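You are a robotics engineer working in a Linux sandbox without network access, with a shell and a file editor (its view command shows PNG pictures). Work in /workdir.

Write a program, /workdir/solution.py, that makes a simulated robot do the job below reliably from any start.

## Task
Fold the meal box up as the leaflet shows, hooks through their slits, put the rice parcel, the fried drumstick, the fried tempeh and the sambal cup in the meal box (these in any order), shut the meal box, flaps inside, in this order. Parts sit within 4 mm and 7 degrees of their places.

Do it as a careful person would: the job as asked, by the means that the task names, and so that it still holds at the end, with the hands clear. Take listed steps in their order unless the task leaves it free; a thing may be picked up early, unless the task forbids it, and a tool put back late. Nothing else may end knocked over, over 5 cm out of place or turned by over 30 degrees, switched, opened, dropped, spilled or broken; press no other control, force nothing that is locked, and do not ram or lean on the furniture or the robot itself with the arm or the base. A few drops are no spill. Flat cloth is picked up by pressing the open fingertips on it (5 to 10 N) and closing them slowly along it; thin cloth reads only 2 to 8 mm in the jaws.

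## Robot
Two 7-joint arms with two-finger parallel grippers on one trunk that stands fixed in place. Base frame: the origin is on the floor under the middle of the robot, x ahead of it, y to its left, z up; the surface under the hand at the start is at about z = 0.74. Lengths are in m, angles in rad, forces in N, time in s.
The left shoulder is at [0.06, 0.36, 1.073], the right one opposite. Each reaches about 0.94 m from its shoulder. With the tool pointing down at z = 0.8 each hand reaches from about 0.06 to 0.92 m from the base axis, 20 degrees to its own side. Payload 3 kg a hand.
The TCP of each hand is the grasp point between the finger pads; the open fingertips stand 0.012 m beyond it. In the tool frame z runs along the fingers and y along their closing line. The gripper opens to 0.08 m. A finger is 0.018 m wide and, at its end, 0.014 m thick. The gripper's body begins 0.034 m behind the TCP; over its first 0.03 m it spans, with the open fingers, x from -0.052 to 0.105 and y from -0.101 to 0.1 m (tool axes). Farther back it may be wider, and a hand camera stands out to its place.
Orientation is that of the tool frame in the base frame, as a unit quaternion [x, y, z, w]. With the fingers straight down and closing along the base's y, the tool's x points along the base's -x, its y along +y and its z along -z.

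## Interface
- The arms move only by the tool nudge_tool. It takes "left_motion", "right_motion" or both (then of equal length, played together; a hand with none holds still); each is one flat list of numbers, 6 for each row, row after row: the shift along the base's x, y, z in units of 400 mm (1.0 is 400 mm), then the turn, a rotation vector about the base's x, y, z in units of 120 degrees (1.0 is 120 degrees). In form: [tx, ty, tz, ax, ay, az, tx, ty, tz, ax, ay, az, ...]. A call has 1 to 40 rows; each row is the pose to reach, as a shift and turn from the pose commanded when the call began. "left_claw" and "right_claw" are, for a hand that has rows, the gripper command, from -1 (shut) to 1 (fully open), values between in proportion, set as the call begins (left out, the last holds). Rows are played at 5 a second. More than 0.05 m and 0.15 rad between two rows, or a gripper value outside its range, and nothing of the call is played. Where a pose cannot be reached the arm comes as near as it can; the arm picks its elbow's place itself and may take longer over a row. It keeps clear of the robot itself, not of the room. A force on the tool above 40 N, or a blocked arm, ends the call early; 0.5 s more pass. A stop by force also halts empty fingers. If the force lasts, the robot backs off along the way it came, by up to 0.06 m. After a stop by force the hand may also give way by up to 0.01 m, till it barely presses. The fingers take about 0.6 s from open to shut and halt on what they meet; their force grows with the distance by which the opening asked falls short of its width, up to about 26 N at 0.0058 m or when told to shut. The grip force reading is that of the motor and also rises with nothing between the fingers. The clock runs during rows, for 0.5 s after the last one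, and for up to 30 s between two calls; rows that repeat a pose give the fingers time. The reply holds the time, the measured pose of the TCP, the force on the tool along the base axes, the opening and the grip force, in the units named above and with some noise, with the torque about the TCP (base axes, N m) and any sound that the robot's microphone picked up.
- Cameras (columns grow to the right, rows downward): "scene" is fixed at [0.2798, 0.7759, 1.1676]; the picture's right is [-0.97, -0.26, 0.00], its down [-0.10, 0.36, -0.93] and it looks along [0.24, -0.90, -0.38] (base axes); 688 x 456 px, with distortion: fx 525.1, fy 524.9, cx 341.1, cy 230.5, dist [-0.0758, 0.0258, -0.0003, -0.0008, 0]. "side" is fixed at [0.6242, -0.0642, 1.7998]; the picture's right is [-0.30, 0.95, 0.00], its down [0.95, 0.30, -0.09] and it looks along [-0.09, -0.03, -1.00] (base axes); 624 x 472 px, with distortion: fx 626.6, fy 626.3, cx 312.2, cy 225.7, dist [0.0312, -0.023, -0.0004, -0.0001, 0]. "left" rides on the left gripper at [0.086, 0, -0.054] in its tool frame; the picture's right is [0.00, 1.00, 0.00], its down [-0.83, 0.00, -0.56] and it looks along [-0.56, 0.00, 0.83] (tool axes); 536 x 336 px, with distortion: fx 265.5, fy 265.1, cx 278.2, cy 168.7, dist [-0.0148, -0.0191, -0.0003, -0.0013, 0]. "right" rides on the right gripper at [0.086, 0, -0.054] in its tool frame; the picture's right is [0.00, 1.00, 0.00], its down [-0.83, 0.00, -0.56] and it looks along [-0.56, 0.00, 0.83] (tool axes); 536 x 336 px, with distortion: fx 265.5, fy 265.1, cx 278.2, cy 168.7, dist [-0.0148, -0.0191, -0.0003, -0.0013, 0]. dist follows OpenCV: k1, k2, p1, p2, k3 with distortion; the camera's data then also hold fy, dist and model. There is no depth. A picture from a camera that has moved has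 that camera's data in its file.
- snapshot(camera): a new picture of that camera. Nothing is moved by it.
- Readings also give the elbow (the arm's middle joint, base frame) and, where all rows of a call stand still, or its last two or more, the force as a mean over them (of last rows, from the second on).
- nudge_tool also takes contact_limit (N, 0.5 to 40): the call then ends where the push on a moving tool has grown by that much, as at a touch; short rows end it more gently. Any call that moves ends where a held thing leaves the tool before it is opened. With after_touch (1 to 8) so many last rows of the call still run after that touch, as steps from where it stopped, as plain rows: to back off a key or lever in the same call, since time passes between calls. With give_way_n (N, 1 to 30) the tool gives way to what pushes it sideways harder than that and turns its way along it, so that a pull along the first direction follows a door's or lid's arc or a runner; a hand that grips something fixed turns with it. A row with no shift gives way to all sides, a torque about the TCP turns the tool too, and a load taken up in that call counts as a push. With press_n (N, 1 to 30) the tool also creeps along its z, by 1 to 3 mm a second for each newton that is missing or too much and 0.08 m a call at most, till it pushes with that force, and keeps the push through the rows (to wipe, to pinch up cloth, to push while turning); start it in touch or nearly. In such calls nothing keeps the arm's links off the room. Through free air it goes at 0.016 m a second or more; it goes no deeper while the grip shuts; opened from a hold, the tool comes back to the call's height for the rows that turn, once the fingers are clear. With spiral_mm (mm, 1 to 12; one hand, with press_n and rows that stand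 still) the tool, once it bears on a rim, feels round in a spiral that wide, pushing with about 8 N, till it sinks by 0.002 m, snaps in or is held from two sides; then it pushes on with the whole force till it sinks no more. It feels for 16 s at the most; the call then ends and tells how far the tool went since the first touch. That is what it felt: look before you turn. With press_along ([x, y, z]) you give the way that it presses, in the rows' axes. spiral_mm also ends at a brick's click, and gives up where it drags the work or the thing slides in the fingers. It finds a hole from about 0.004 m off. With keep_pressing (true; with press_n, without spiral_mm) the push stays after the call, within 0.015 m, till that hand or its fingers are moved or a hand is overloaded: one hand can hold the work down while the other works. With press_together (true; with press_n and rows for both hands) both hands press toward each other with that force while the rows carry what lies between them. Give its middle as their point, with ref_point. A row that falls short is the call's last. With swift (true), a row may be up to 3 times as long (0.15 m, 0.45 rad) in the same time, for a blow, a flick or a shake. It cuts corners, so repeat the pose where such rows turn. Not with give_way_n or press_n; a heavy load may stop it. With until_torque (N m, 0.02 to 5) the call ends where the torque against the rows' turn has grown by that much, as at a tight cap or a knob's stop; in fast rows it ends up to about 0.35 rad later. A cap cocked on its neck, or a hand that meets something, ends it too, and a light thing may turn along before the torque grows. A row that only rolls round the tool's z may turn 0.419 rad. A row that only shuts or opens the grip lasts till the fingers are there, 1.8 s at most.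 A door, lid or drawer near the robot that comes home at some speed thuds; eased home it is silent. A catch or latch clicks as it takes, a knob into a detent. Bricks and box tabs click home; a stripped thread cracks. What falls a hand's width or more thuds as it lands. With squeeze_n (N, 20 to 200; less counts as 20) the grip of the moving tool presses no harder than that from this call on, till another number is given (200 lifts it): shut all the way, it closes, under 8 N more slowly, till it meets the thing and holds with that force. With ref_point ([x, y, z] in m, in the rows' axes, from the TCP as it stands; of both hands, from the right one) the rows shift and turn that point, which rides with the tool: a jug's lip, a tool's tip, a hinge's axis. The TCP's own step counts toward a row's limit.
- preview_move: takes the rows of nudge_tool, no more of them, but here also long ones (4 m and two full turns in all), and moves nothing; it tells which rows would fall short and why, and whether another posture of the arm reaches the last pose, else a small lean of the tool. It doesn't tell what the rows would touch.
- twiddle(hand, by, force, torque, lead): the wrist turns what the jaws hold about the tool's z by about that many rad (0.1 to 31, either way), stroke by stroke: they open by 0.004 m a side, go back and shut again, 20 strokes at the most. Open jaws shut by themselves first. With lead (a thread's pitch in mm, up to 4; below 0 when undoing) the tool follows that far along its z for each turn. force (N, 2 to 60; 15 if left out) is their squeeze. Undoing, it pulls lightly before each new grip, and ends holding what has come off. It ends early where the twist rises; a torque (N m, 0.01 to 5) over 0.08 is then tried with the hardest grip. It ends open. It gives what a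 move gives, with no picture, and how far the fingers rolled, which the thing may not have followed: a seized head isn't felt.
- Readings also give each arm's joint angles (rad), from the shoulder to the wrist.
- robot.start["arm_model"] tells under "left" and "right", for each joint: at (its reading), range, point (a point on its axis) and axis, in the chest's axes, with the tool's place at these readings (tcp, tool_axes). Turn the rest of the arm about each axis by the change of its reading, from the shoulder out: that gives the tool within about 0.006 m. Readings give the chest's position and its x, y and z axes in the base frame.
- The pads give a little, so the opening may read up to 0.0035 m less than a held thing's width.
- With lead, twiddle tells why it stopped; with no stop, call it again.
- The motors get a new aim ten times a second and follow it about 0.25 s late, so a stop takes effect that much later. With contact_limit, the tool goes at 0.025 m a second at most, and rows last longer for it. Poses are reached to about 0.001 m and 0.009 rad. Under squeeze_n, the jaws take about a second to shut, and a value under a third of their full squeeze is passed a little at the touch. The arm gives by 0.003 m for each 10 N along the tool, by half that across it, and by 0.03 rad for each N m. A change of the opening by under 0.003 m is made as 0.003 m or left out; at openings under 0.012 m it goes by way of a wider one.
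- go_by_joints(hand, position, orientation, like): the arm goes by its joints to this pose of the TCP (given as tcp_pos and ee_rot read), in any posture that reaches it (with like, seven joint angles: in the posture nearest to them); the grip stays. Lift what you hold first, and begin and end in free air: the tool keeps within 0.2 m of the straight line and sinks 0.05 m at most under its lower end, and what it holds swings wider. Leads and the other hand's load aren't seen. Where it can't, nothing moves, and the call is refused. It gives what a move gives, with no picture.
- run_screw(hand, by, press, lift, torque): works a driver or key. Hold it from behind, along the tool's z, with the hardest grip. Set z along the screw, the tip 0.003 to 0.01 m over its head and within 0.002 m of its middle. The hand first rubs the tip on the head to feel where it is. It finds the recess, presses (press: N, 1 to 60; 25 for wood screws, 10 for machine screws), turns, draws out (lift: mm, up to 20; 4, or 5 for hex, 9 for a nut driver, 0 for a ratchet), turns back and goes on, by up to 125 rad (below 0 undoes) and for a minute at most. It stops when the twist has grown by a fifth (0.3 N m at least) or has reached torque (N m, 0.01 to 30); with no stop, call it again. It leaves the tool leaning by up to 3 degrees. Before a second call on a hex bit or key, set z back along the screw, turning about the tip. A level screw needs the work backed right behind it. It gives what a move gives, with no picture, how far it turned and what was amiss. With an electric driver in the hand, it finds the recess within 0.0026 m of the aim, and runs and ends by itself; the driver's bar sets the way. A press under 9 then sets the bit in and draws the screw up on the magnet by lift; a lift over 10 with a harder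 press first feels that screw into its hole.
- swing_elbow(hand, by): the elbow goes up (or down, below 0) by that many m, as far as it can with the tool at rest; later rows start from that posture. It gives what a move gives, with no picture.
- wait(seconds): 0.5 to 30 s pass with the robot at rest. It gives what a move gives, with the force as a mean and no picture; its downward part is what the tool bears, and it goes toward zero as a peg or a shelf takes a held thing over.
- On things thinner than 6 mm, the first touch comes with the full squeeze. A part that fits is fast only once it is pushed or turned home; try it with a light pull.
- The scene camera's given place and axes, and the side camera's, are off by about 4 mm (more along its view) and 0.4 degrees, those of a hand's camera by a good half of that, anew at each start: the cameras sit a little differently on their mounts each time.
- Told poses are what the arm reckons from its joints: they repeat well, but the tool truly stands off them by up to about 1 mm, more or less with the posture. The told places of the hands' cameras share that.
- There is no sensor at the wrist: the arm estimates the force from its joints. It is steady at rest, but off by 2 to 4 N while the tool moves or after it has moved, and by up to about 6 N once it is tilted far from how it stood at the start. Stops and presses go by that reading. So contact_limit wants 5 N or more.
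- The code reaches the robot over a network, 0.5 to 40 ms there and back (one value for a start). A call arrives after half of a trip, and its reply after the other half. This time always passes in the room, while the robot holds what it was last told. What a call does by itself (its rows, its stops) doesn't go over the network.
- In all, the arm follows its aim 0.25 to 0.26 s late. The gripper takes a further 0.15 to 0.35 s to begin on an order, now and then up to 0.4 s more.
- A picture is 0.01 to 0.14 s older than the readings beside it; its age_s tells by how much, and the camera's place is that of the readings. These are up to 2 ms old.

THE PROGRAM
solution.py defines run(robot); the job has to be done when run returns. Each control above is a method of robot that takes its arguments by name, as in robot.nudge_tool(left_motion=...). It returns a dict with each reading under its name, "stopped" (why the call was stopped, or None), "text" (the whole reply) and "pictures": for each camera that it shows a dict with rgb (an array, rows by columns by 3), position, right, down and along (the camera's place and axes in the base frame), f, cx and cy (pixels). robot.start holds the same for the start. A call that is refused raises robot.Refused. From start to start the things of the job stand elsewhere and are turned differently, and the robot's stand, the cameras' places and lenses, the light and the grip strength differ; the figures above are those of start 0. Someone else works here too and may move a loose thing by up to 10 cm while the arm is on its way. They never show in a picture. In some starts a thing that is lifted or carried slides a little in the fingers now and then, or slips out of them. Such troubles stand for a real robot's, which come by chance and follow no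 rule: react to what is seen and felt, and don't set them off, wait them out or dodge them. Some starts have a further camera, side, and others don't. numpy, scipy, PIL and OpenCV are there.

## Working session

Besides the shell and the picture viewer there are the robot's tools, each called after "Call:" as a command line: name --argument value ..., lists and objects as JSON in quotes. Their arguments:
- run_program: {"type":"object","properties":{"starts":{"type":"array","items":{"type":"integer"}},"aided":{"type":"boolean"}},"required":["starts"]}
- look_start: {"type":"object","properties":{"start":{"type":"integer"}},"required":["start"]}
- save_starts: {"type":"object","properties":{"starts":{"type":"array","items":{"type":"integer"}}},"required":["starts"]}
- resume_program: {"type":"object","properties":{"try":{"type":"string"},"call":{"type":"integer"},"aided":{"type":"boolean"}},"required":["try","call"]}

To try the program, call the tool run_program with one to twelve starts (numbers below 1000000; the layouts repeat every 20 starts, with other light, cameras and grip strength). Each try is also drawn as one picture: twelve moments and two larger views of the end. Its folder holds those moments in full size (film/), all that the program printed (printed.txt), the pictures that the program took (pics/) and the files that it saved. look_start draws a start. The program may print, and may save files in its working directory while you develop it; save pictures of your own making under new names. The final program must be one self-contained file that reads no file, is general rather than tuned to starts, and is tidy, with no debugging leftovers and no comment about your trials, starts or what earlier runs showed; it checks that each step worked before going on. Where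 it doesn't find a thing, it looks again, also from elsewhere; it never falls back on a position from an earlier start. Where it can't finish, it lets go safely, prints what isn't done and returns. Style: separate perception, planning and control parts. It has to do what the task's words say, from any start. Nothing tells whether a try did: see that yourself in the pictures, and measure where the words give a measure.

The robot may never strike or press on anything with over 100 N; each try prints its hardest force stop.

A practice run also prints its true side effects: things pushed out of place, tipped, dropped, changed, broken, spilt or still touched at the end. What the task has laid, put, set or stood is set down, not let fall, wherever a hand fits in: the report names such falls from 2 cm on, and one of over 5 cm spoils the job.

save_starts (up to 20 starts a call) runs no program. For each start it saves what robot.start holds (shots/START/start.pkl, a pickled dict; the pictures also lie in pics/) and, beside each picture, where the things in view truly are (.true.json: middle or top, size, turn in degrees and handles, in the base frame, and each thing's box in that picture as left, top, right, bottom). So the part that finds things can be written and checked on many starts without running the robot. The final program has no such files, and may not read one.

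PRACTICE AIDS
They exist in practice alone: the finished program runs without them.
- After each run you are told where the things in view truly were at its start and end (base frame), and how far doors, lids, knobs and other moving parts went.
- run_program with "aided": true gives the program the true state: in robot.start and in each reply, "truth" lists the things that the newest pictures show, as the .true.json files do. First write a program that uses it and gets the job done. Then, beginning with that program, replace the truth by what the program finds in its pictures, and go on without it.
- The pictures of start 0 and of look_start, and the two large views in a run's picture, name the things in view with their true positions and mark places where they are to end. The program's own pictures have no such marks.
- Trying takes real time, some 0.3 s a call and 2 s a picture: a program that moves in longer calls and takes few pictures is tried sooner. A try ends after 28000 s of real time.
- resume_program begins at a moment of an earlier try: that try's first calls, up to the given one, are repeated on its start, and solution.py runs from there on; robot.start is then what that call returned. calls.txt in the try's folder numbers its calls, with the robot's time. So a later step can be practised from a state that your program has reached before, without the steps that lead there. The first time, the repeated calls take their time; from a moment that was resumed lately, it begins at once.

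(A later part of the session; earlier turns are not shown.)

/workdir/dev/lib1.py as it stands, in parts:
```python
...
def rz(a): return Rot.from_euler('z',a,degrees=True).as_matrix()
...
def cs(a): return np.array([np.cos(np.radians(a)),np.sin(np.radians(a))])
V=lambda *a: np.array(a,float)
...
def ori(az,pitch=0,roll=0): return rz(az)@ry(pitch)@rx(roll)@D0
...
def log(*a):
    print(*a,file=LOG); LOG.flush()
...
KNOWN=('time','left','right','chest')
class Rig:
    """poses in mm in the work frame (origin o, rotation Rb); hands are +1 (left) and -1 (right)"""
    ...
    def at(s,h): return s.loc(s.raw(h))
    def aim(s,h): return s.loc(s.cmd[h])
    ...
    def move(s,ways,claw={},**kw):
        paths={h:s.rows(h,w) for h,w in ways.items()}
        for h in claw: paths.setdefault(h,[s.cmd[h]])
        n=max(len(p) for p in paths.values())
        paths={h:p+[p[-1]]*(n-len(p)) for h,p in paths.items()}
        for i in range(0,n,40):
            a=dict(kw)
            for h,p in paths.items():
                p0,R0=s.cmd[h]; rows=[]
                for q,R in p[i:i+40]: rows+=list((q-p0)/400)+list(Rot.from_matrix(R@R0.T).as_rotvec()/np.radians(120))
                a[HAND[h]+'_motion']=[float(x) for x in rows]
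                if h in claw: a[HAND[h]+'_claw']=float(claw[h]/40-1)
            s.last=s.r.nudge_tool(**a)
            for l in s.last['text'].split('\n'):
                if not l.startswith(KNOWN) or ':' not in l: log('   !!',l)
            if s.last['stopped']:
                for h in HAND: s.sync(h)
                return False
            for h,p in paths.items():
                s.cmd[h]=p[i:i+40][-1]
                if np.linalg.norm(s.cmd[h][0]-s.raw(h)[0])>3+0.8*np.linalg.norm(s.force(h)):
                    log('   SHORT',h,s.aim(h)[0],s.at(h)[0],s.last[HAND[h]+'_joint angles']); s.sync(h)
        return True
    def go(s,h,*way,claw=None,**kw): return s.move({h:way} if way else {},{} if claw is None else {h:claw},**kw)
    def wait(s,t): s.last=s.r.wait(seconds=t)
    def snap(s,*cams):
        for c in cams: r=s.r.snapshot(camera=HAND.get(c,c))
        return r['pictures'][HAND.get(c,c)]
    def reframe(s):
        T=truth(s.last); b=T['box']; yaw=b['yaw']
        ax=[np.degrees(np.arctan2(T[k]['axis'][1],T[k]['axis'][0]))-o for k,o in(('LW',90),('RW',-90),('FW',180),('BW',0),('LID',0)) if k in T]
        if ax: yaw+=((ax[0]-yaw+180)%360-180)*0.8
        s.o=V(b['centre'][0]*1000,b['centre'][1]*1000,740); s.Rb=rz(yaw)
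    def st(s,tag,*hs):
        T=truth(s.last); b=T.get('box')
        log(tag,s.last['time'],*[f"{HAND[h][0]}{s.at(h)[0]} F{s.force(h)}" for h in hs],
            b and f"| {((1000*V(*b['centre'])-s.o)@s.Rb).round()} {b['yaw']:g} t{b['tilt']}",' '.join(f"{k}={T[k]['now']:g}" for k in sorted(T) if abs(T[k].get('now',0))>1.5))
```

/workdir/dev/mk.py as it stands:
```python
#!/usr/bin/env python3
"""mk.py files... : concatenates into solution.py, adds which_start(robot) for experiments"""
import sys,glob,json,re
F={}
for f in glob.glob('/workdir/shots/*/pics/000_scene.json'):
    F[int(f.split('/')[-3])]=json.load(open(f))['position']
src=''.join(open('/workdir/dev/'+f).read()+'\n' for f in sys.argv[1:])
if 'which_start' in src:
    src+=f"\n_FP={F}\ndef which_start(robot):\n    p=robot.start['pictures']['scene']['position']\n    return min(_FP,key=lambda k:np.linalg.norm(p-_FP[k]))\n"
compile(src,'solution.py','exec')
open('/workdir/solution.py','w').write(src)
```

```bash
cd /workdir
grep -h -o '[A-Z]*=-[0-9.]*' runs/*/log.txt | sort -t= -k2 -n | head -5
python3 - <<'E'
import re
s=open('dev/lib1.py').read()
s=s.replace("if not l.startswith(KNOWN) or ':' not in l: log","if (not l.startswith(KNOWN) or ':' not in l) and 'stops so far' not in l: log")
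open('dev/lib1.py','w').write(s)
E
cat > dev/f1.py <<'E'
def face(pt,az,lean=0,cam=-1):
    """leading bottom edge of the fingers at pt, pushing toward az; lean>0 top forward; cam=+1 camera leads"""
    R=ori(az+90-90*cam,cam*lean)
    return V(*pt)-R@V(9*cam,0,12),R
def up(A,h,z=110,v=200):
    p,R=A.aim(h); return (V(p[0],p[1],max(z,p[2])),R,v)
def over(A,h,p,R,z=110):
    return [up(A,h,z),((p[0],p[1],z),R,200),(p,R,150)]
def hold(A,h,x,y,R,gap=80,other=None):
    ways={h:over(A,h,V(x,y,19),R)}
    cl={h:gap}
    if other:
        p,R2,g=other; cl[-h]=g
        ways[-h]=over(A,-h,p,R2)
    A.move(ways,cl)
    A.go(h,((x,y,5),R,12)); A.st('hold',h); A.held=(h,V(x,y,5),R)
def edge_pose(s,hx,y,u,z,lean=0): return face((s*(hx+u),y,z),90+90*s,lean)
def engage(A,h,P,L):
    for k in range(3):
        A.go(h,(*P(L+4,4),100),(*P(L+4,-2),10))
        dz=A.at(h)[0][2]-P(L+4,0)[0][2]
        ok=A.go(h,(*P(L+4,dz+HOV),10),(*P(L+3.5,dz+HOV),10),(*P(L-4,dz+HOV),8))
        du=(A.at(h)[0]-P(L,dz)[0])@(P(1,0)[0]-P(0,0)[0])
        A.st(f'engaged dz {dz:.1f} du {du:.1f} hov {A.at(h)[0][2]-P(L,dz)[0][2]:.1f}',h,-h)
        if ok: return dz,du
        A.go(h,(*P(L+8,6),50)); A.reframe(); A.go(A.held[0],(V(*A.aim(-h)[0][:2],5),A.held[2],12))
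def side_wall(A,s,top,dwell):
    P=lambda u,z:edge_pose(s,88,0,u,z)
    dz,du=engage(A,s,P,58)
    A.go(s,*[(*P(*((54.5+du)*cs(a)+[0,dz])),25) for a in range(4,41,4)]); A.st('40',s,-s)
    A.go(s,(*P(62,33),100),(*P(62,3),100),*[(*P(*(58*cs(b)-[0,11])),100) for b in np.linspace(14,90,8)],*[(*P(*(46*cs(b)+[0,1+dz])),100) for b in (90,105,120,135,150,160,164,top-1,top)]); A.st('top',s)
    A.wait(dwell); A.st('dwelt',s)
    A.go(s,*[(*P(*(46*cs(b)+[0,1])),100) for b in (150,130,110,90)],(*P(10,50),100),(*P(10,75),100)); A.st('off',s)
def hook(A,s,y):
    lean=18
    P=lambda u,z,l=lean:edge_pose(s,130.3,y,u,z,l)
    p=A.aim(s)[0]
    A.go(s,(*P(15,max(p[2]-12,25)),150))
    dz,du=engage(A,s,P,11.2)
    r=8
    A.go(s,*[(*P(*(r*cs(a)+[du,dz])),10) for a in (15,30,45,60)],
     *[(*P(*(r*cs(a)+[du,dz+1]),lean*(1-(a-60)/120)),12) for a in (75,90,105,120,135,150,160,168,176)]); A.st('176',s)
    A.go(s,(*P(-6,25,0),60)); A.st('off',s)
def vblock(sx,sy,phi,g=60,b=27,z=34,lean=-10,cam=1,slack=0.3,extra=0):
    t=V(sx*cs(phi)[0],-sy*cs(phi)[1]); m=V(sx*cs(phi)[1],sy*cs(phi)[0])
    B=V(sx*90.3,sy*58)+b*t+(0.75-extra)*m
    ya=sy*(58.75+slack); Ap=V(B[0]-sx*np.sqrt(g*g-(B[1]-ya)**2),ya)
    d=(B-Ap)/g; n=V(d[1],-d[0])*sx*sy
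    return face((*(Ap+B)/2,z),np.degrees(np.arctan2(n[1],n[0])),lean,cam)
def front_wall(A,h):
    P=lambda u,z,x=40*h,l=0:face((x,-58-u,z),90,l,1)
    hold(A,-h,-h*50,60,ori(90+90*h,4),other=(*P(62,5),0))
    A.snap(h)
    dz,du=engage(A,h,P,58)
    A.go(h,*[(*P(*((54.5+du)*cs(a)+[0,dz])),25) for a in range(4,41,4)]); A.st('40',h,-h)
    Q=lambda u,z:P(u,z,87.3*h,-10)
    A.go(h,(*P(64,33),100))
    A.go(h,(*Q(64,33),60),(*Q(62,3),100),*[(*Q(*(50*cs(b))),100) for b in np.linspace(4,50,5)],(*Q(15,36),60),(*Q(4,34),30),claw=60); A.st('raised',h)
def corner(A,h,sx,sy):
    A.go(h,*[(*vblock(sx,sy,a),40) for a in (0,15,30,45,60)]); A.snap(h); A.st('60',h)
    for a in (70,76,82,86,90):
        A.go(h,(*vblock(sx,sy,a),20)); A.st(f'tab {a}',h)
    A.snap(h)
    A.go(h,(*vblock(sx,sy,90,extra=1.5),20)); A.st('extra',h)
    p,R=vblock(sx,sy,90)
    A.go(h,(p+V(sx*15,sy*15,0),R,30),(p+V(sx*15,sy*15,50),R,100)); A.snap(h); A.st('released',h)
def drag(A,X,Y):
    R=ori(90)
    A.move({-1:[((0,0,150),R,200),((0,0,19),R,150),((0,0,DZ),R,12)],1:[((250,50,200),ori(0),200)]}); A.st('press',-1)
    tgt=(V(X,Y,740+DZ)-A.o)@A.Rb
    A.go(-1,(tgt,A.Rb.T@rz(90)@R,DV)); A.st('dragged',-1); A.go(-1,(tgt+V(0,0,30),A.aim(-1)[1],100))
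    A.reframe(); log(A.o)
E
cat > dev/p2.py <<'E'
def run(robot):
    global HOV,DZ,DV
    k=which_start(robot)
    HOV,DZ,DV,top,dwell={0:(0.3,10,25,170,2),20:(0.6,6,50,170,4),40:(0.9,6,25,172,2)}[k]
    A=Rig(robot); A.reframe()
    drag(A,490,-20)
    for s in (1,-1):
        hold(A,-s,-s*45,0,ori(90+90*s,4),other=(*edge_pose(s,88,0,62,5),0))
        A.snap(s)
        side_wall(A,s,top,dwell); A.reframe()
    for s in (-1,1):
        if s==1: hold(A,-s,-s*45,0,ori(90+90*s,4),other=(*edge_pose(s,130.3,-76,15,25,18),0)); A.snap(s)
        for y in (-76,76):
            hook(A,s,y); A.reframe()
    front_wall(A,1); A.reframe()
    corner(A,1,1,-1)
    A.snap('scene'); A.wait(2); A.st('end')
E
python3 dev/mk.py lib1.py f1.py p2.py
```

```text
FRH=-57.2
FRH=-23.4
FRH=-23.4
FRH=-23.4
FRH=-23.4
```

Call:
run_program --starts '[0,20,40]' --aided true

```text
start 0: the program ran to its end; ended at 121 s after 65 calls; force stops 2, the hardest at 40 N; side effects: meal box is still touched; meal box back is still touched; picture: runs/013_start0/film.png
truly, at the start (base frame, m): meal box middle [0.578, -0.067, 0.741], turned 86.0 degrees; rice parcel middle [0.559, -0.395, 0.76], turned 132.0 degrees; meal box inside top [0.578, -0.067, 0.741], turned 86.0 degrees; fried drumstick middle [0.51, 0.307, 0.759], turned 94.0 degrees; fried tempeh middle [0.601, 0.321, 0.753], turned 80.0 degrees; sambal cup middle [0.626, -0.327, 0.757], turned 136.0 degrees; yellow tray middle [0.536, 0.32, 0.746], turned 86.0 degrees; meal box back left hook middle [0.493, -0.196, 0.741], turned to 0.0 degrees (shut 90.0, open 0.0); meal box back right hook middle [0.511, 0.073, 0.741], turned to 0.0 degrees (shut 90.0, open 0.0); meal box back left corner tab middle [0.486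, -0.169, 0.741], turned to 0.0 degrees (shut 90.0, open 0.0); meal box left lid wing middle [0.399, -0.15, 0.741], turned to 0.0 degrees (shut 90.0, open 0.0); meal box back right corner tab middle [0.5, 0.048, 0.741], turned to 0.0 degrees (shut 90.0, open 0.0); meal box left wall middle [0.57, -0.184, 0.741], turned to 0.0 degrees (shut 90.0, open 0.0); meal box right wall middle [0.586, 0.05, 0.741], turned to 0.0 degrees (shut 90.0, open 0.0); meal box right lid wing middle [0.412, 0.04, 0.741], turned to 0.0 degrees (shut 90.0, open 0.0); pink tray middle [0.587, -0.366, 0.746], turned 136.0 degrees
truly, at the end (base frame, m): meal box middle [0.516, -0.017, 0.741], turned 91.0 degrees; rice parcel middle [0.559, -0.395, 0.76], turned 132.0 degrees; meal box inside top [0.516, -0.017, 0.741], turned 91.0 degrees; fried drumstick middle [0.51, 0.307, 0.759], turned 94.0 degrees; fried tempeh middle [0.601, 0.321, 0.753], turned 80.0 degrees; sambal cup middle [0.626, -0.327, 0.757], turned 136.0 degrees; meal box back wall middle [0.429, -0.019, 0.741], turned to -0.0 degrees (shut 90.0, open 0.0); meal box back left corner tab middle [0.432, -0.127, 0.741], turned to 0.3 degrees (shut 90.0, open 0.0); meal box front right corner tab middle [0.554, 0.074, 0.768], turned to 89.3 degrees (shut 90.0, open 0.0); meal box back left hook middle [0.442, -0.153, 0.741], turned to 0.7 degrees (shut 90.0, open 0.0); meal box left wall middle [0.518, -0.134, 0.741], turned to 1.1 degrees (shut 90.0, open 0.0); meal box front right hook middle [0.532, 0.069, 0.759], turned to 88.7 degrees (shut 90.0, open 0.0); meal box right wall middle [0.514, 0.069, 0.77], turned to 94.0 degrees (shut 90.0, open 0.0); meal box front wall middle [0.574, -0.016, 0.769], turned to 89.3 degrees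 (shut 90.0, open 0.0); meal box left lid wing middle [0.345, -0.116, 0.741], turned to 0.2 degrees (shut 90.0, open 0.0); meal box lid middle [0.343, -0.02, 0.741], turned to 0.1 degrees (shut 90.0, open 0.0)
truly, parts that move: meal box back left hook turns from 90 (shut) to 0 (open) degrees: 0 at the start, -0.1 to 0.7 on the way, 0.7 at the end; meal box back right hook turns from 90 (shut) to 0 (open) degrees: 0 at the start, 0 to 0.3 on the way, 0.3 at the end; meal box back left corner tab turns from 90 (shut) to 0 (open) degrees: 0 at the start, 0 to 0.3 on the way, 0.3 at the end; meal box left lid wing turns from 90 (shut) to 0 (open) degrees: 0 at the start, 0 to 0.2 on the way, 0.2 at the end; meal box back right corner tab turns from 90 (shut) to 0 (open) degrees: 0 at the start, 0 to 0.2 on the way, 0 at the end; meal box left wall turns from 90 (shut) to 0 (open) degrees: 0 at the start, 0 to 1.3 on the way, 1.1 at the end; meal box right wall turns from 90 (shut) to 0 (open) degrees: 0 at the start, 0 to 167.7 on the way, 94 at the end; meal box right lid wing turns from 90 (shut) to 0 (open) degrees: 0 at the start, 0 to 0.1 on the way, 0.1 at the end

start 20: the program ran to its end; ended at 121 s after 65 calls; force stops 1, the hardest at 40 N; side effects: meal box is still touched; meal box back is still touched; picture: runs/013_start20/film.png
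truly, at the start (base frame, m): meal box middle [0.578, -0.067, 0.741], turned 86.0 degrees; rice parcel middle [0.559, -0.395, 0.76], turned 132.0 degrees; meal box inside top [0.578, -0.067, 0.741], turned 86.0 degrees; fried drumstick middle [0.51, 0.307, 0.759], turned 94.0 degrees; fried tempeh middle [0.601, 0.321, 0.753], turned 80.0 degrees; sambal cup middle [0.626, -0.327, 0.757], turned 136.0 degrees; meal box back left hook middle [0.493, -0.196, 0.741], turned to 0.0 degrees (shut 90.0, open 0.0); meal box back left corner tab middle [0.486, -0.169, 0.741], turned to 0.0 degrees (shut 90.0, open 0.0); meal box left lid wing middle [0.399, -0.15, 0.741], turned to 0.0 degrees (shut 90.0, open 0.0); meal box left wall middle [0.57, -0.184, 0.741], turned to 0.0 degrees (shut 90.0, open 0.0); meal box back wall middle [0.491, -0.061, 0.741], turned to -0.0 degrees (shut 90.0, open 0.0); pink tray middle [0.587, -0.366, 0.746], turned 136.0 degrees; meal box front left hook middle [0.645, -0.207, 0.741], turned to 0.0 degrees (shut 90.0, open 0.0); meal box lid middle [0.406, -0.055, 0.741], turned to -0.0 degrees (shut 90.0, open 0.0); meal box front left corner tab middle [0.656, -0.181, 0.741], turned to 0.0 degrees (shut 90.0, open 0.0); yellow tray middle [0.536, 0.32, 0.746], turned 86.0 degrees
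truly, at the end (base frame, m): meal box middle [0.503, -0.019, 0.741], turned 89.0 degrees; rice parcel middle [0.559, -0.395, 0.76], turned 132.0 degrees; meal box inside top [0.503, -0.019, 0.741], turned 89.0 degrees; fried drumstick middle [0.51, 0.307, 0.759], turned 94.0 degrees; fried tempeh middle [0.601, 0.321, 0.753], turned 80.0 degrees; sambal cup middle [0.626, -0.327, 0.757], turned 136.0 degrees; meal box back wall middle [0.415, -0.017, 0.741], turned to -0.0 degrees (shut 90.0, open 0.0); meal box back left corner tab middle [0.415, -0.126, 0.741], turned to 0.3 degrees (shut 90.0, open 0.0); meal box left wall middle [0.501, -0.104, 0.769], turned to 97.3 degrees (shut 90.0, open 0.0); meal box front right corner tab middle [0.544, 0.069, 0.768], turned to 90.8 degrees (shut 90.0, open 0.0); meal box back left hook middle [0.423, -0.153, 0.741], turned to -0.0 degrees (shut 90.0, open 0.0); meal box front right hook middle [0.523, 0.065, 0.759], turned to 88.6 degrees (shut 90.0, open 0.0); meal box right wall middle [0.505, 0.065, 0.77], turned to 97.0 degrees (shut 90.0, open 0.0); meal box front wall middle [0.561, -0.021, 0.769], turned to 90.3 degrees (shut 90.0, open 0.0); meal box left lid wing middle [0.328, -0.111, 0.741], turned to 0.1 degrees (shut 90.0, open 0.0); meal box lid middle [0.329, -0.015, 0.741], turned to 0.1 degrees (shut 90.0, open 0.0)
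truly, parts that move: meal box back left hook turns from 90 (shut) to 0 (open) degrees: 0 at the start, 0 to 0 on the way, -0 at the end; meal box back left corner tab turns from 90 (shut) to 0 (open) degrees: 0 at the start, 0 to 0.4 on the way, 0.3 at the end; meal box left lid wing turns from 90 (shut) to 0 (open) degrees: 0 at the start, 0 to 0.1 on the way, 0.1 at the end; meal box left wall turns from 90 (shut) to 0 (open) degrees: 0 at the start, 0 to 167.3 on the way, 97.3 at the end; meal box back wall turns from 90 (shut) to 0 (open) degrees: -0 at the start, -0 to 0.3 on the way, -0 at the end; meal box front left hook turns from 90 (shut) to 0 (open) degrees: 0 at the start, -0.1 to 0 on the way, -0.1 at the end; meal box lid turns from 90 (shut) to 0 (open) degrees: -0 at the start, -0.1 to 0.1 on the way, 0.1 at the end; meal box front left corner tab turns from 90 (shut) to 0 (open) degrees: 0 at the start, 0 to 0.3 on the way, 0.2 at the end

start 40: the program ran to its end; ended at 119 s after 65 calls; force stops 1, the hardest at 40 N; side effects: meal box is still touched; meal box back is still touched; picture: runs/013_start40/film.png
truly, at the start (base frame, m): meal box middle [0.578, -0.067, 0.741], turned 86.0 degrees; rice parcel middle [0.559, -0.395, 0.76], turned 132.0 degrees; meal box inside top [0.578, -0.067, 0.741], turned 86.0 degrees; fried drumstick middle [0.51, 0.307, 0.759], turned 94.0 degrees; fried tempeh middle [0.601, 0.321, 0.753], turned 80.0 degrees; sambal cup middle [0.626, -0.327, 0.757], turned 136.0 degrees; meal box back right hook middle [0.511, 0.073, 0.741], turned to 0.0 degrees (shut 90.0, open 0.0); meal box back right corner tab middle [0.5, 0.048, 0.741], turned to 0.0 degrees (shut 90.0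, open 0.0); pink tray middle [0.587, -0.366, 0.746], turned 136.0 degrees; yellow tray middle [0.536, 0.32, 0.746], turned 86.0 degrees; meal box right lid wing middle [0.412, 0.04, 0.741], turned to 0.0 degrees (shut 90.0, open 0.0); meal box right wall middle [0.586, 0.05, 0.741], turned to 0.0 degrees (shut 90.0, open 0.0); meal box back left hook middle [0.493, -0.196, 0.741], turned to 0.0 degrees (shut 90.0, open 0.0); meal box left wall middle [0.57, -0.184, 0.741], turned to 0.0 degrees (shut 90.0, open 0.0); meal box back left corner tab middle [0.486, -0.169, 0.741], turned to 0.0 degrees (shut 90.0, open 0.0); meal box front right hook middle [0.664, 0.063, 0.741], turned to 0.0 degrees (shut 90.0, open 0.0)
truly, at the end (base frame, m): meal box middle [0.505, -0.029, 0.741], turned 88.0 degrees; rice parcel middle [0.559, -0.395, 0.76], turned 132.0 degrees; meal box inside top [0.505, -0.029, 0.741], turned 88.0 degrees; fried drumstick middle [0.51, 0.307, 0.759], turned 94.0 degrees; fried tempeh middle [0.601, 0.321, 0.753], turned 80.0 degrees; sambal cup middle [0.626, -0.327, 0.757], turned 136.0 degrees; meal box back wall middle [0.418, -0.026, 0.741], turned to -0.0 degrees (shut 90.0, open 0.0); meal box back left corner tab middle [0.416, -0.135, 0.741], turned to 0.3 degrees (shut 90.0, open 0.0); meal box left wall middle [0.503, -0.114, 0.77], turned to 95.2 degrees (shut 90.0, open 0.0); meal box back left hook middle [0.425, -0.156, 0.746], turned to 88.6 degrees (shut 90.0, open 0.0); meal box front right corner tab middle [0.594, 0.077, 0.741], turned to 0.2 degrees (shut 90.0, open 0.0); meal box front right hook middle [0.586, 0.099, 0.746], turned to 88.2 degrees (shut 90.0, open 0.0); meal box right wall middle [0.509, 0.088, 0.741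], turned to 1.1 degrees (shut 90.0, open 0.0); meal box left lid wing middle [0.33, -0.119, 0.741], turned to 0.1 degrees (shut 90.0, open 0.0); meal box lid middle [0.332, -0.023, 0.741], turned to 0.1 degrees (shut 90.0, open 0.0); meal box front wall middle [0.592, -0.032, 0.741], turned to 0.1 degrees (shut 90.0, open 0.0)
truly, parts that move: meal box back right hook turns from 90 (shut) to 0 (open) degrees: 0 at the start, -0.2 to 172 on the way, 89.3 at the end; meal box back right corner tab turns from 90 (shut) to 0 (open) degrees: 0 at the start, -0.1 to 0.2 on the way, 0.1 at the end; meal box right lid wing turns from 90 (shut) to 0 (open) degrees: 0 at the start, 0 to 0.1 on the way, 0.1 at the end; meal box right wall turns from 90 (shut) to 0 (open) degrees: 0 at the start, 0 to 1.2 on the way, 1.1 at the end; meal box back left hook turns from 90 (shut) to 0 (open) degrees: 0 at the start, -0.1 to 172 on the way, 88.6 at the end; meal box left wall turns from 90 (shut) to 0 (open) degrees: 0 at the start, 0 to 169.1 on the way, 95.2 at the end; meal box back left corner tab turns from 90 (shut) to 0 (open) degrees: 0 at the start, -0.2 to 0.6 on the way, 0.3 at the end; meal box front right hook turns from 90 (shut) to 0 (open) degrees: 0 at the start, -0.2 to 172 on the way, 88.2 at the end
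```

```bash
cd /workdir && dev/L 3 | cut -c1-200 | grep -v '^hold\|^176'
```

```text
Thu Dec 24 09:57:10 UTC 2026
== /workdir/runs/013_start0
press 4.0 r[ 0.3 -0.4 13.6] F[-0.2  1.9  5.8] | [ 1. -1.  1.] 86 t0 
dragged 8.5 r[40.7 89.2 13.7] F[-1.7 -2.8  8.8] | [32. 67.  1.] 89 t0 
[512. -30. 740.]
engaged dz 0.4 du -1.4 hov 0.4 18.5 l[153.6   0.2  12.8] F[7.3 0.4 0.4] r[-45.1  -0.2  13.7] F[-3.9  5.4 21.9] | [ 0. -1.  1.] 89 t0 
40 21.0 l[139.   -0.4  48.7] F[ 7.4 -1.3  4.2] r[-45.2  -0.4  13.7] F[-3.8  4.7 20.8] | [ 0. -1.  1.] 89 t0 RW=42.7
top 25.7 l[54.3 -0.7 23.5] F[ 8.2 -1.6  4. ] | [ 0. -1.  1.] 89 t0 RW=167.7
dwelt 28.2 l[54.2 -0.7 23.5] F[ 8.3 -1.5  4.3] | [ 0. -1.  1.] 89 t0 RW=167.7
off 30.1 l[107.    0.4  87.6] F[ 0.2  0.  -1.2] | [ 0. -1.  1.] 89 t0 RW=94.4
   !! stopped in row 4 (right hand): the force on the tool passed its limit at 40 N (the readings are from after the stop); the commanded pose is now the measured one
engaged dz 0.4 du -3.4 hov -0.1 37.7 r[-151.6   -0.7   12.3] F[-1.8  0.2 -1.7] l[44.9 -0.1 14.9] F[ 0.2 -0.2  1.9] | [2. 0. 1.] 89 t0 RW=94.3
40 40.2 r[-136.4   -0.7   45.2] F[ 1.6  0.8 -1.1] l[44.7 -0.  14.9] F[-0.6  0.1  2.2] | [5. 0. 1.] 89 t0 RW=94.2
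top 45.0 r[-53.7  -1.   21.5] F[-6.6  1.6  4.2] | [ 7. -1.  1.] 90 t0 RW=94.2
dwelt 47.5 r[-53.7  -1.   21.5] F[-6.2  1.4  4.2] | [ 7. -1.  1.] 90 t0 RW=94.2
off 49.4 r[-107.1    0.1   86.1] F[ 0.6  1.2 -2. ] | [ 6. -1.  1.] 90 t0 RW=94.2
engaged dz 0.0 du -4.1 hov 0.4 56.1 r[-142.3  -75.8   14.6] F[-0.1  0.9 -1.9] l[38.7  0.3 14.8] F[ 1.4 -0.5  0.6] | [ 3. -1.  1.] 91 t0 RW=94.1
off 61.1 r[-133.4  -76.    36. ] F[-0.   0.8  0.1] | [ 4. -1.  1.] 91 t0 RW=94.1
engaged dz 0.1 du -4.0 hov 0.4 66.3 r[-142.3   76.5   14.7] F[ 0.3 -0.  -2.1] l[34.8  0.2 14.8] F[ 1.9 -1.6  0.2] | [ 3. -0.  1.] 90 t0 RW=94.1
off 71.3 r[-134.    76.1   35.9] F[-0.6  1.4 -0.3] | [ 5. -0.  1.] 90 t0 RW=94
engaged dz 0.5 du -1.2 hov 0.1 79.9 l[145.2 -76.8  14.8] F[ 8.1 -1.8  2.6] r[-44.2  -0.8  13.6] F[-0.9  4.9 20.1] | [ 0. -1.  1.] 90 t0 RW=94
off 84.6 l[133.1 -75.7  35.9] F[-0.   0.3 -1.4] | [ 0. -1.  1.] 90 t0 FRH=89.9 RW=94
   !! stopped in row 5 (left hand): the force on the tool passed its limit at 40 N (the readings are from after the stop); the commanded pose is now the measured one
engaged dz 0.5 du -3.9 hov 0.3 89.7 l[142.5  76.1  15. ] F[ 1.7 -0.9 -0.4] r[-44.6  -0.   14.1] F[0.1 0.7 0.3] | [-2. -0.  1.] 91 t0 RW=94
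off 94.5 l[134.   75.9  36.6] F[-0.   0.1 -1.6] | [-3. -0.  1.] 91 t0 RW=94
engaged dz 0.9 du -1.3 hov 1.5 103.6 l[  41.4 -123.7   14.4] F[ 1.2 -8.7 -0.3] r[-50.1  59.4  13.6] F[-3.3  8.3 23.8] | [ 1. -0.  1.] 91 t0 FRH=88.8 RW=94
40 106.3 l[  40.2 -107.3   47.5] F[-0.  -0.3 -0.3] r[-49.9  59.5  13.6] F[-2.7  8.2 23.4] | [ 1. -0.  1.] 91 t0 FRH=88.8 FW=12.3 RW=94
raised 110.7 l[ 87.9 -72.2  44. ] F[ 0.6 -2.3 -0.4] | [ 1. -0.  1.] 91 t0 FRH=88.8 FW=85.1 RW=94
60 112.2 l[ 82.4 -56.4  44.2] F[ 2.3 -2.6 -1.1] | [0. 0. 1.] 91 t0 FRH=88.8 FRT=58.2 FW=90.2 RW=94
tab 70 113.0 l[ 79.  -56.   44.5] F[ 3.1 -2.7 -1.1] | [0. 0. 1.] 91 t0 FRH=88.7 FRT=67.7 FW=89.3 RW=94
tab 76 113.7 l[ 76.6 -55.   44.9] F[ 3.  -3.2 -0.8] | [0. 0. 1.] 91 t0 FRH=88.7 FRT=73.3 FW=89.8 RW=94
tab 82 114.4 l[ 74.  -54.7  44.2] F[ 2.2 -1.8 -1.6] | [0. 0. 1.] 91 t0 FRH=88.7 FRT=79.1 FW=89.8 RW=94
tab 86 115.1 l[ 72.1 -55.4  44.4] F[ 1.5 -2.5 -1.2] | [0. 0. 1.] 91 t0 FRH=88.7 FRT=83.5 FW=88.9 RW=94
tab 90 115.8 l[ 70.3 -54.6  44.4] F[ 1.6 -1.8 -0.3] | [0. 0. 1.] 91 t0 FRH=88.7 FRT=87.1 FW=89.6 RW=94
   !! heard: click
extra 116.5 l[ 69.4 -54.8  44.5] F[ 2.3 -1.8 -1.9] | [0. 0. 1.] 91 t0 FRH=88.7 FRT=89.3 FW=89.3 RW=94
released 118.4 l[ 84.7 -69.6  94. ] F[-0.3 -0.4 -1.7] | [0. 0. 1.] 91 t0 FRH=88.7 FRT=89.3 FW=89.3 RW=94
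end 121.0 | [0. 0. 1.] 91 t0 FRH=88.7 FRT=89.3 FW=89.3 RW=94
== /workdir/runs/013_start20
press 4.0 r[ 0.8 -0.1 13.9] F[-2.5  1.9 15.3] | [ 0. -1.  1.] 86 t0 
dragged 6.5 r[40.9 86.5 13.8] F[-4.9 -5.9 16.9] | [38. 79.  1.] 89 t0 
[500. -24. 740.]
engaged dz 0.2 du -0.8 hov 0.3 16.4 l[154.2   0.2  12.5] F[10.6 -0.9  2.8] r[-44.6  -0.3  14.1] F[-6.4  3.1 22.7] | [1. 0. 1.] 89 t0 
40 18.9 l[141.1  -0.2  48.1] F[7.  0.7 7.9] r[-44.6  -0.4  14.1] F[-6.6  2.7 22.7] | [1. 0. 1.] 89 t0 RW=40.3
top 23.6 l[54.1 -1.1 23.9] F[ 9.   2.5 10.1] | [1. 0. 1.] 89 t0 RW=166.5
dwelt 28.1 l[54.2 -1.3 23.5] F[7.5 1.6 9.5] | [1. 0. 1.] 89 t0 RW=167
off 30.0 l[107.2  -0.   86.6] F[-0.1  1.1  1.2] | [1. 0. 1.] 89 t0 RW=97.2
engaged dz 0.4 du -0.7 hov 0.5 37.6 r[-154.3    0.2   12.9] F[-9.7 -1.3  0.8] l[45.  -1.  13.4] F[ 2.2  4.1 22.9] | [-1. -1.  1.] 89 t0 RW=97.2
40 40.2 r[-141.    -0.3   49.2] F[-7.5  0.3  6.3] l[45.1 -1.3 13.8] F[ 2.5  3.3 22. ] | [-1. -1.  1.] 89 t0 LW=40.2 RW=97.2
top 44.9 r[-53.8  -0.4  23.8] F[-9.1  0.1  7.3] | [-1. -1.  1.] 89 t0 LW=167.2 RW=97.2
dwelt 49.4 r[-53.7  -0.7  23.7] F[-8.3 -0.7  6.9] | [ 0. -1.  1.] 89 t0 LW=167.3 RW=97.2
off 51.3 r[-107.     0.7   87.5] F[-0.5 -1.7  0.1] | [-1. -1.  1.] 89 t0 LW=97.5 RW=97.2
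engaged dz 0.3 du -4.3 hov 1.7 56.4 r[-142.1  -75.6   16.2] F[-2.7 -1.5  1.7] l[46.  -0.8 13.9] F[ 2.3  1.9 22.3] | [0. 0. 1.] 89 t0 LW=97.5 RW=97.2
off 61.4 r[-133.3  -75.6   37.1] F[-1.1 -0.9  0.6] | [ 0. -1.  1.] 89 t0 LW=97.5 RW=97.2
   !! stopped in row 5 (right hand): the force on the tool passed its limit at 40 N (the readings are from after the stop); the commanded pose is now the measured one
engaged dz 0.6 du -4.3 hov 0.1 66.6 r[-142.    76.    14.9] F[-3.  -1.6  0.3] l[46.   0.1 14.3] F[0.2 0.  3.4] | [3. 0. 1.] 88 t0 LW=97.4 RW=97.1
off 71.6 r[-132.7   76.1   36.4] F[ 0.1 -1.3  0.6] | [4. 0. 1.] 88 t0 LW=97.3 RW=97
engaged dz 0.2 du -0.5 hov -0.2 80.2 l[145.8 -76.4  14.2] F[ 6.4 -0.3  4.2] r[-44.3  -1.   14.1] F[-3.2  2.5 22.7] | [0. 0. 1.] 88 t0 LW=97.3 RW=97
off 84.8 l[133.1 -75.8  36.7] F[0.6 0.3 2.4] | [ 0. -1.  1.] 88 t0 FRH=89.8 LW=97.3 RW=97
engaged dz 0.2 du -1.2 hov 0.4 90.1 l[145.2  75.5  14.8] F[ 7.7 -0.9  5.1] r[-44.7  -0.8  14. ] F[-3.6  1.5 22.2] | [0. 0. 1.] 88 t0 LW=97.3 RW=97
off 94.7 l[133.8  76.7  36.3] F[-0.2  0.8  1.4] | [0. 0. 1.] 88 t0 BRH=89.8 LW=97.3 RW=97
engaged dz 0.1 du -1.8 hov 1.1 103.7 l[  40.1 -123.2   13.2] F[ 0.1 -5.9  2.5] r[-50.1  59.7  14. ] F[-6.7  3.6 24.3] | [0. 0. 1.] 88 t0 FRH=88.7 LW=97.3 RW=97
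40 106.2 l[  40.8 -110.2   47.8] F[ 1.3 -7.7  5. ] r[-49.8  59.8  13.9] F[-6.3  5.3 24.9] | [-0.  1.  1.] 89 t0 FRH=88.7 FW=38.3 LW=97.3 RW=97
raised 110.6 l[ 86.6 -75.4  49.1] F[ 1.8 -4.2  8.9] | [-0.  1.  1.] 89 t0 FRH=88.7 FW=80.4 LW=97.3 RW=97
60 112.2 l[ 81.5 -57.   43.8] F[ 2.3 -1.2  0.5] | [1. 0. 1.] 89 t0 FRH=88.7 FRT=60.5 FW=90.3 LW=97.3 RW=97
tab 70 112.9 l[ 77.6 -56.3  44.5] F[ 1.5 -1.5  1.9] | [1. 0. 1.] 89 t0 FRH=88.7 FRT=70.9 FW=89.7 LW=97.3 RW=97
tab 76 113.6 l[ 75.8 -55.3  43.7] F[ 1.9 -2.5  2.2] | [1. 0. 1.] 89 t0 FRH=88.7 FRT=76 FW=90.5 LW=97.3 RW=97
tab 82 114.3 l[ 73.  -55.1  44.2] F[ 2.5 -2.1  2.1] | [1. 0. 1.] 89 t0 FRH=88.7 FRT=82.5 FW=90.5 LW=97.3 RW=97
tab 86 115.0 l[ 71.1 -55.1  43.6] F[ 2.3 -0.6  3. ] | [1. 0. 1.] 89 t0 FRH=88.7 FRT=86.7 FW=90.2 LW=97.3 RW=97
tab 90 115.7 l[ 69.9 -55.1  44. ] F[2.3 0.2 2.4] | [1. 0. 1.] 89 t0 FRH=88.7 FRT=89.8 FW=89.7 LW=97.3 RW=97
   !! heard: click
extra 116.4 l[ 68.8 -54.9  44.2] F[4.4 0.4 2. ] | [1. 0. 1.] 89 t0 FRH=88.7 FRT=90.8 FW=90.3 LW=97.3 RW=97
released 118.5 l[ 84.5 -69.   94.2] F[-0.3  1.3  0.5] | [1. 0. 1.] 89 t0 FRH=88.7 FRT=90.8 FW=90.3 LW=97.3 RW=97
end 121.0 | [ 1. -1.  1.] 89 t0 FRH=88.6 FRT=90.8 FW=90.3 LW=97.3 RW=97
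== /workdir/runs/013_start40
press 4.4 r[ 0.7 -1.  13.2] F[-3.3  5.  16.6] | [ 1. -1.  1.] 86 t0 
dragged 8.9 r[41.5 87.7 13.2] F[-1.8 -4.1 13.8] | [38. 78.  1.] 89 t0 
[503. -24. 740.]
   !! stopped in row 4 (left hand): the force on the tool passed its limit at 40 N (the readings are from after the stop); the commanded pose is now the measured one
engaged dz 0.7 du -3.2 hov 0.4 18.6 l[151.8   0.4  13.1] F[ 1.2 -0.3 -1.8] r[-44.6  -0.3  13.9] F[-0.3 -0.3  1.8] | [-2. -0.  1.] 88 t0 
40 21.2 l[136.3   0.2  45.3] F[-0.4 -0.4 -0.1] r[-44.5  -0.2  13.9] F[ 0.3 -0.3  1.8] | [-5. -0.  1.] 88 t0 
top 25.9 l[53.2 -0.6 21.4] F[4.6 1.1 4.5] | [-7. -0.  1.] 88 t0 
dwelt 28.4 l[53.1 -0.6 21.3] F[4.3 0.7 4.7] | [-7. -0.  1.] 88 t0 
off 30.3 l[107.3   0.5  86.8] F[-1.2 -1.  -0.2] | [-7. -0.  1.] 88 t0 
engaged dz -0.3 du -1.4 hov 0.3 38.4 r[-153.6   -0.2   12. ] F[-6.6  1.4  1.1] l[44.1 -0.3 13.9] F[ 4.4  3.1 19.6] | [ 0. -1.  1.] 88 t0 
40 41.0 r[-140.9   -0.7   47.1] F[-6.7  1.   5.4] l[44.2 -0.5 13.9] F[ 4.5  3.2 20. ] | [ 0. -1.  1.] 88 t0 LW=39.6
top 45.7 r[-54.7  -1.8  21.4] F[-10.6   1.2   9.2] | [ 0. -1.  1.] 88 t0 LW=169.1
dwelt 48.2 r[-54.5  -1.9  21.4] F[-10.2   0.9   9. ] | [ 0. -2.  1.] 88 t0 LW=169.1
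off 50.2 r[-107.    -0.    86.5] F[ 0.7 -0.4  0.2] | [ 0. -2.  1.] 88 t0 LW=95.3
engaged dz -0.1 du -1.0 hov 0.9 55.4 r[-145.3  -76.4   15. ] F[-7.2  0.2  2.8] l[44.3  1.  14. ] F[ 3.8  1.7 19.1] | [0. 0. 1.] 88 t0 LW=95.3
off 60.0 r[-133.2  -75.8   36.6] F[ 0.9 -0.6  0.3] | [0. 0. 1.] 88 t0 FLH=89.9 LW=95.3
engaged dz 0.0 du -1.1 hov 0.2 65.4 r[-145.2   75.9   14.4] F[-6.4 -0.8  2.3] l[44.4  0.8 14. ] F[ 1.3  1.1 19.4] | [0. 0. 1.] 88 t0 LW=95.3
off 70.0 r[-133.1   75.6   36.1] F[-0.8  0.4 -0.5] | [1. 0. 1.] 88 t0 BLH=89.6 LW=95.3
engaged dz 0.4 du -0.8 hov 1.0 78.5 l[145.6 -76.2  15.6] F[7.1 0.5 3.4] r[-44.4  -0.6  13.4] F[-2.6  4.5 23.2] | [0. 0. 1.] 88 t0 BLH=88.6 FLH=88.8 LW=95.2
off 83.1 l[132.8 -75.2  36.4] F[-1.5 -1.  -1.2] | [0. 0. 1.] 88 t0 BLH=88.6 FLH=88.8 FRH=89.5 LW=95.2
engaged dz 0.4 du -0.3 hov 0.5 88.6 l[146.   76.7  15.1] F[9.5 1.5 4.8] r[-44.2  -1.5  13.3] F[-1.9  2.9 22.7] | [ 1. -1.  1.] 88 t0 FLH=88.7 LW=95.2
off 93.2 l[133.4  76.4  36.5] F[-1.2  2.1 -1.3] | [ 0. -1.  1.] 88 t0 BRH=89.3 FLH=88.7 LW=95.2
engaged dz 0.5 du -2.3 hov 1.7 102.3 l[  40.5 -122.7   14.2] F[-0.1 -5.3 -1.9] r[-50.   59.1  13.3] F[-3.6  4.3 26.1] | [1. 1. 1.] 88 t0 BLH=88.6 FRH=88.2 LW=95.2
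40 104.8 l[  40.1 -106.6   45.7] F[-0.7 -0.4 -1.5] r[-49.7  59.2  13.3] F[-2.7  6.  26.3] | [1. 1. 1.] 88 t0 BLH=88.6 FRH=88.2 LW=95.2
raised 109.2 l[ 87.  -72.   44.9] F[-2.6 -0.4 -0.6] | [1. 1. 1.] 88 t0 BLH=88.6 FRH=88.2 LW=95.2
60 110.7 l[ 81.5 -56.4  44.2] F[-1.  -0.4 -2.2] | [0. 0. 1.] 88 t0 BLH=88.6 FRH=88.2 LW=95.2
tab 70 111.4 l[ 78.  -54.6  44.6] F[-0.   0.6  0.4] | [0. 0. 1.] 88 t0 BLH=88.6 FRH=88.2 LW=95.2
tab 76 112.1 l[ 75.2 -54.9  44.5] F[-0.   1.1 -2.3] | [0. 0. 1.] 88 t0 BLH=88.6 FRH=88.2 LW=95.2
tab 82 112.8 l[ 73.  -54.3  44.6] F[ 1.   0.7 -1.9] | [0. 0. 1.] 88 t0 BLH=88.6 FRH=88.2 LW=95.2
tab 86 113.5 l[ 71.8 -54.   44. ] F[ 0.4 -1.   0.6] | [0. 0. 1.] 88 t0 BLH=88.6 FRH=88.2 LW=95.2
tab 90 114.2 l[ 70.1 -54.1  44.5] F[-0.4 -0.5 -2.1] | [0. 0. 1.] 88 t0 BLH=88.6 FRH=88.2 LW=95.2
extra 114.9 l[ 68.1 -54.2  43.6] F[-0.8  0.3 -1.4] | [0. 0. 1.] 88 t0 BLH=88.6 FRH=88.2 LW=95.2
released 116.8 l[ 84.6 -69.1  93.7] F[ 0.6  0.9 -0.1] | [0. 0. 1.] 88 t0 BLH=88.6 FRH=88.2 LW=95.2
end 119.4 | [0. 0. 1.] 88 t0 BLH=88.6 FRH=88.2 LW=95.2
```

```bash
cd /workdir
cat tmp/lay.py | head -40
```

```text
import sys; sys.path.insert(0,'dev')
from util import *
ims=[]
for s in range(20):
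    res=0.003
    Y,X=np.meshgrid(np.arange(0.65,-0.75,-res),np.arange(1.1,0.2,-res))
    P=np.stack([X,Y,0*X+0.74],-1)
    p=load(f'shots/{s}/pics/000_side.png'); uv=project(p,P).astype(np.float32)
    im=cv2.remap(p['rgb'],uv[...,0],uv[...,1],cv2.INTER_LINEAR)
    for x in np.arange(0.3,1.01,0.1):
        for y in np.arange(-0.7,0.61,0.1): cv2.circle(im,(round((0.65-y)/res),round((1.1-x)/res)),1,(255,0,0) if abs(y)>0.01 else (0,0,255),-1)
        cv2.putText(im,f'{x:.1f}',(0,round((1.1-x)/res)+4),0,0.35,(255,255,0))
    cv2.putText(im,str(s),(430,20),0,0.6,(0,255,0),2)
    ims.append(im)
montage(ims,'tmp/a.png',4)
```

View /workdir/runs/013_start20/film.png

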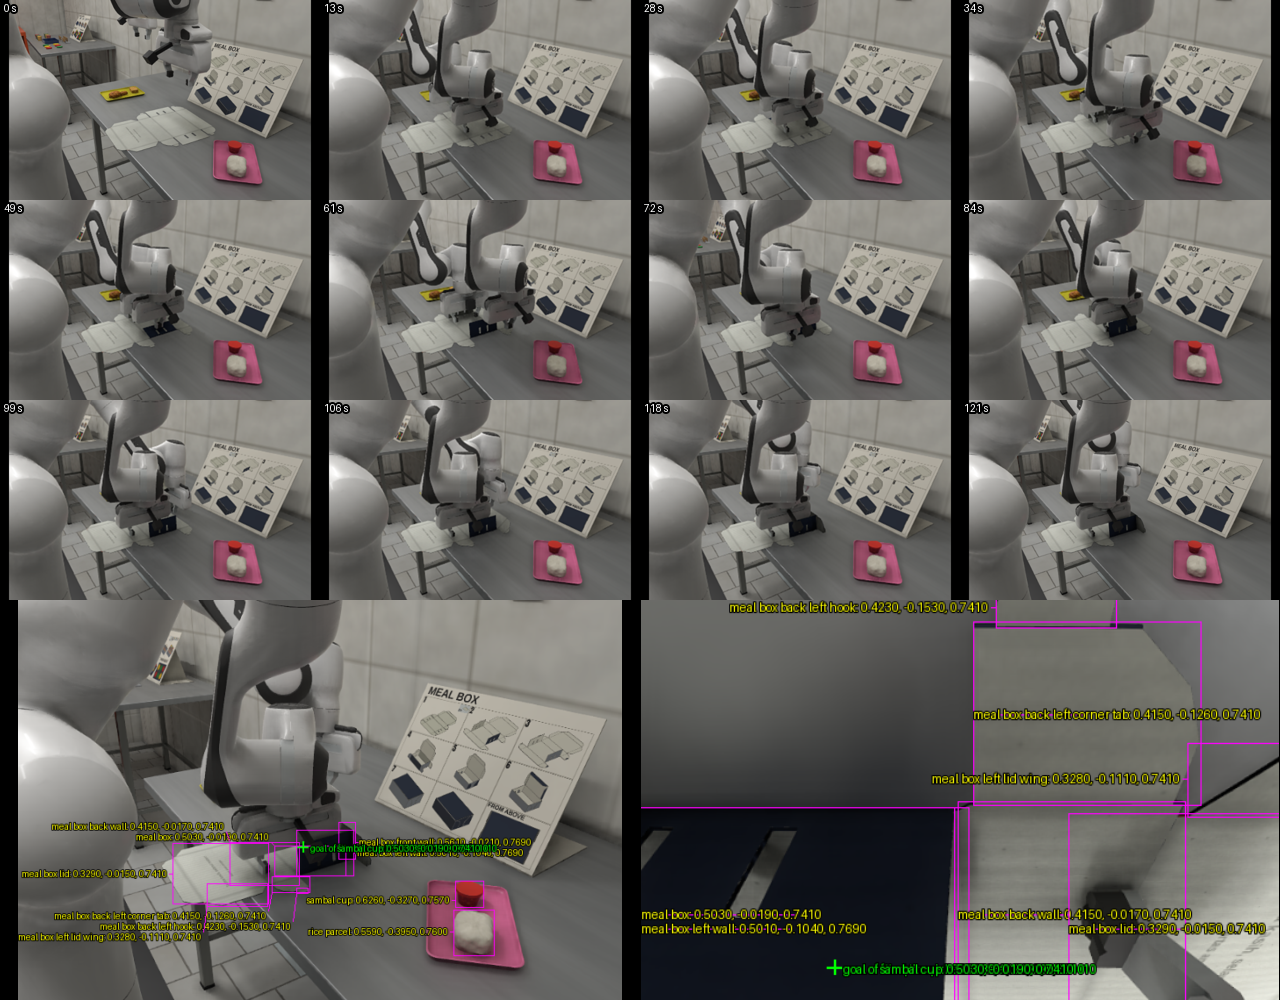

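```bash
cd /workdir && python3 tmp/lay.py && cp tmp/a.png tmp/layouts.png
```

```text
(no output)
```

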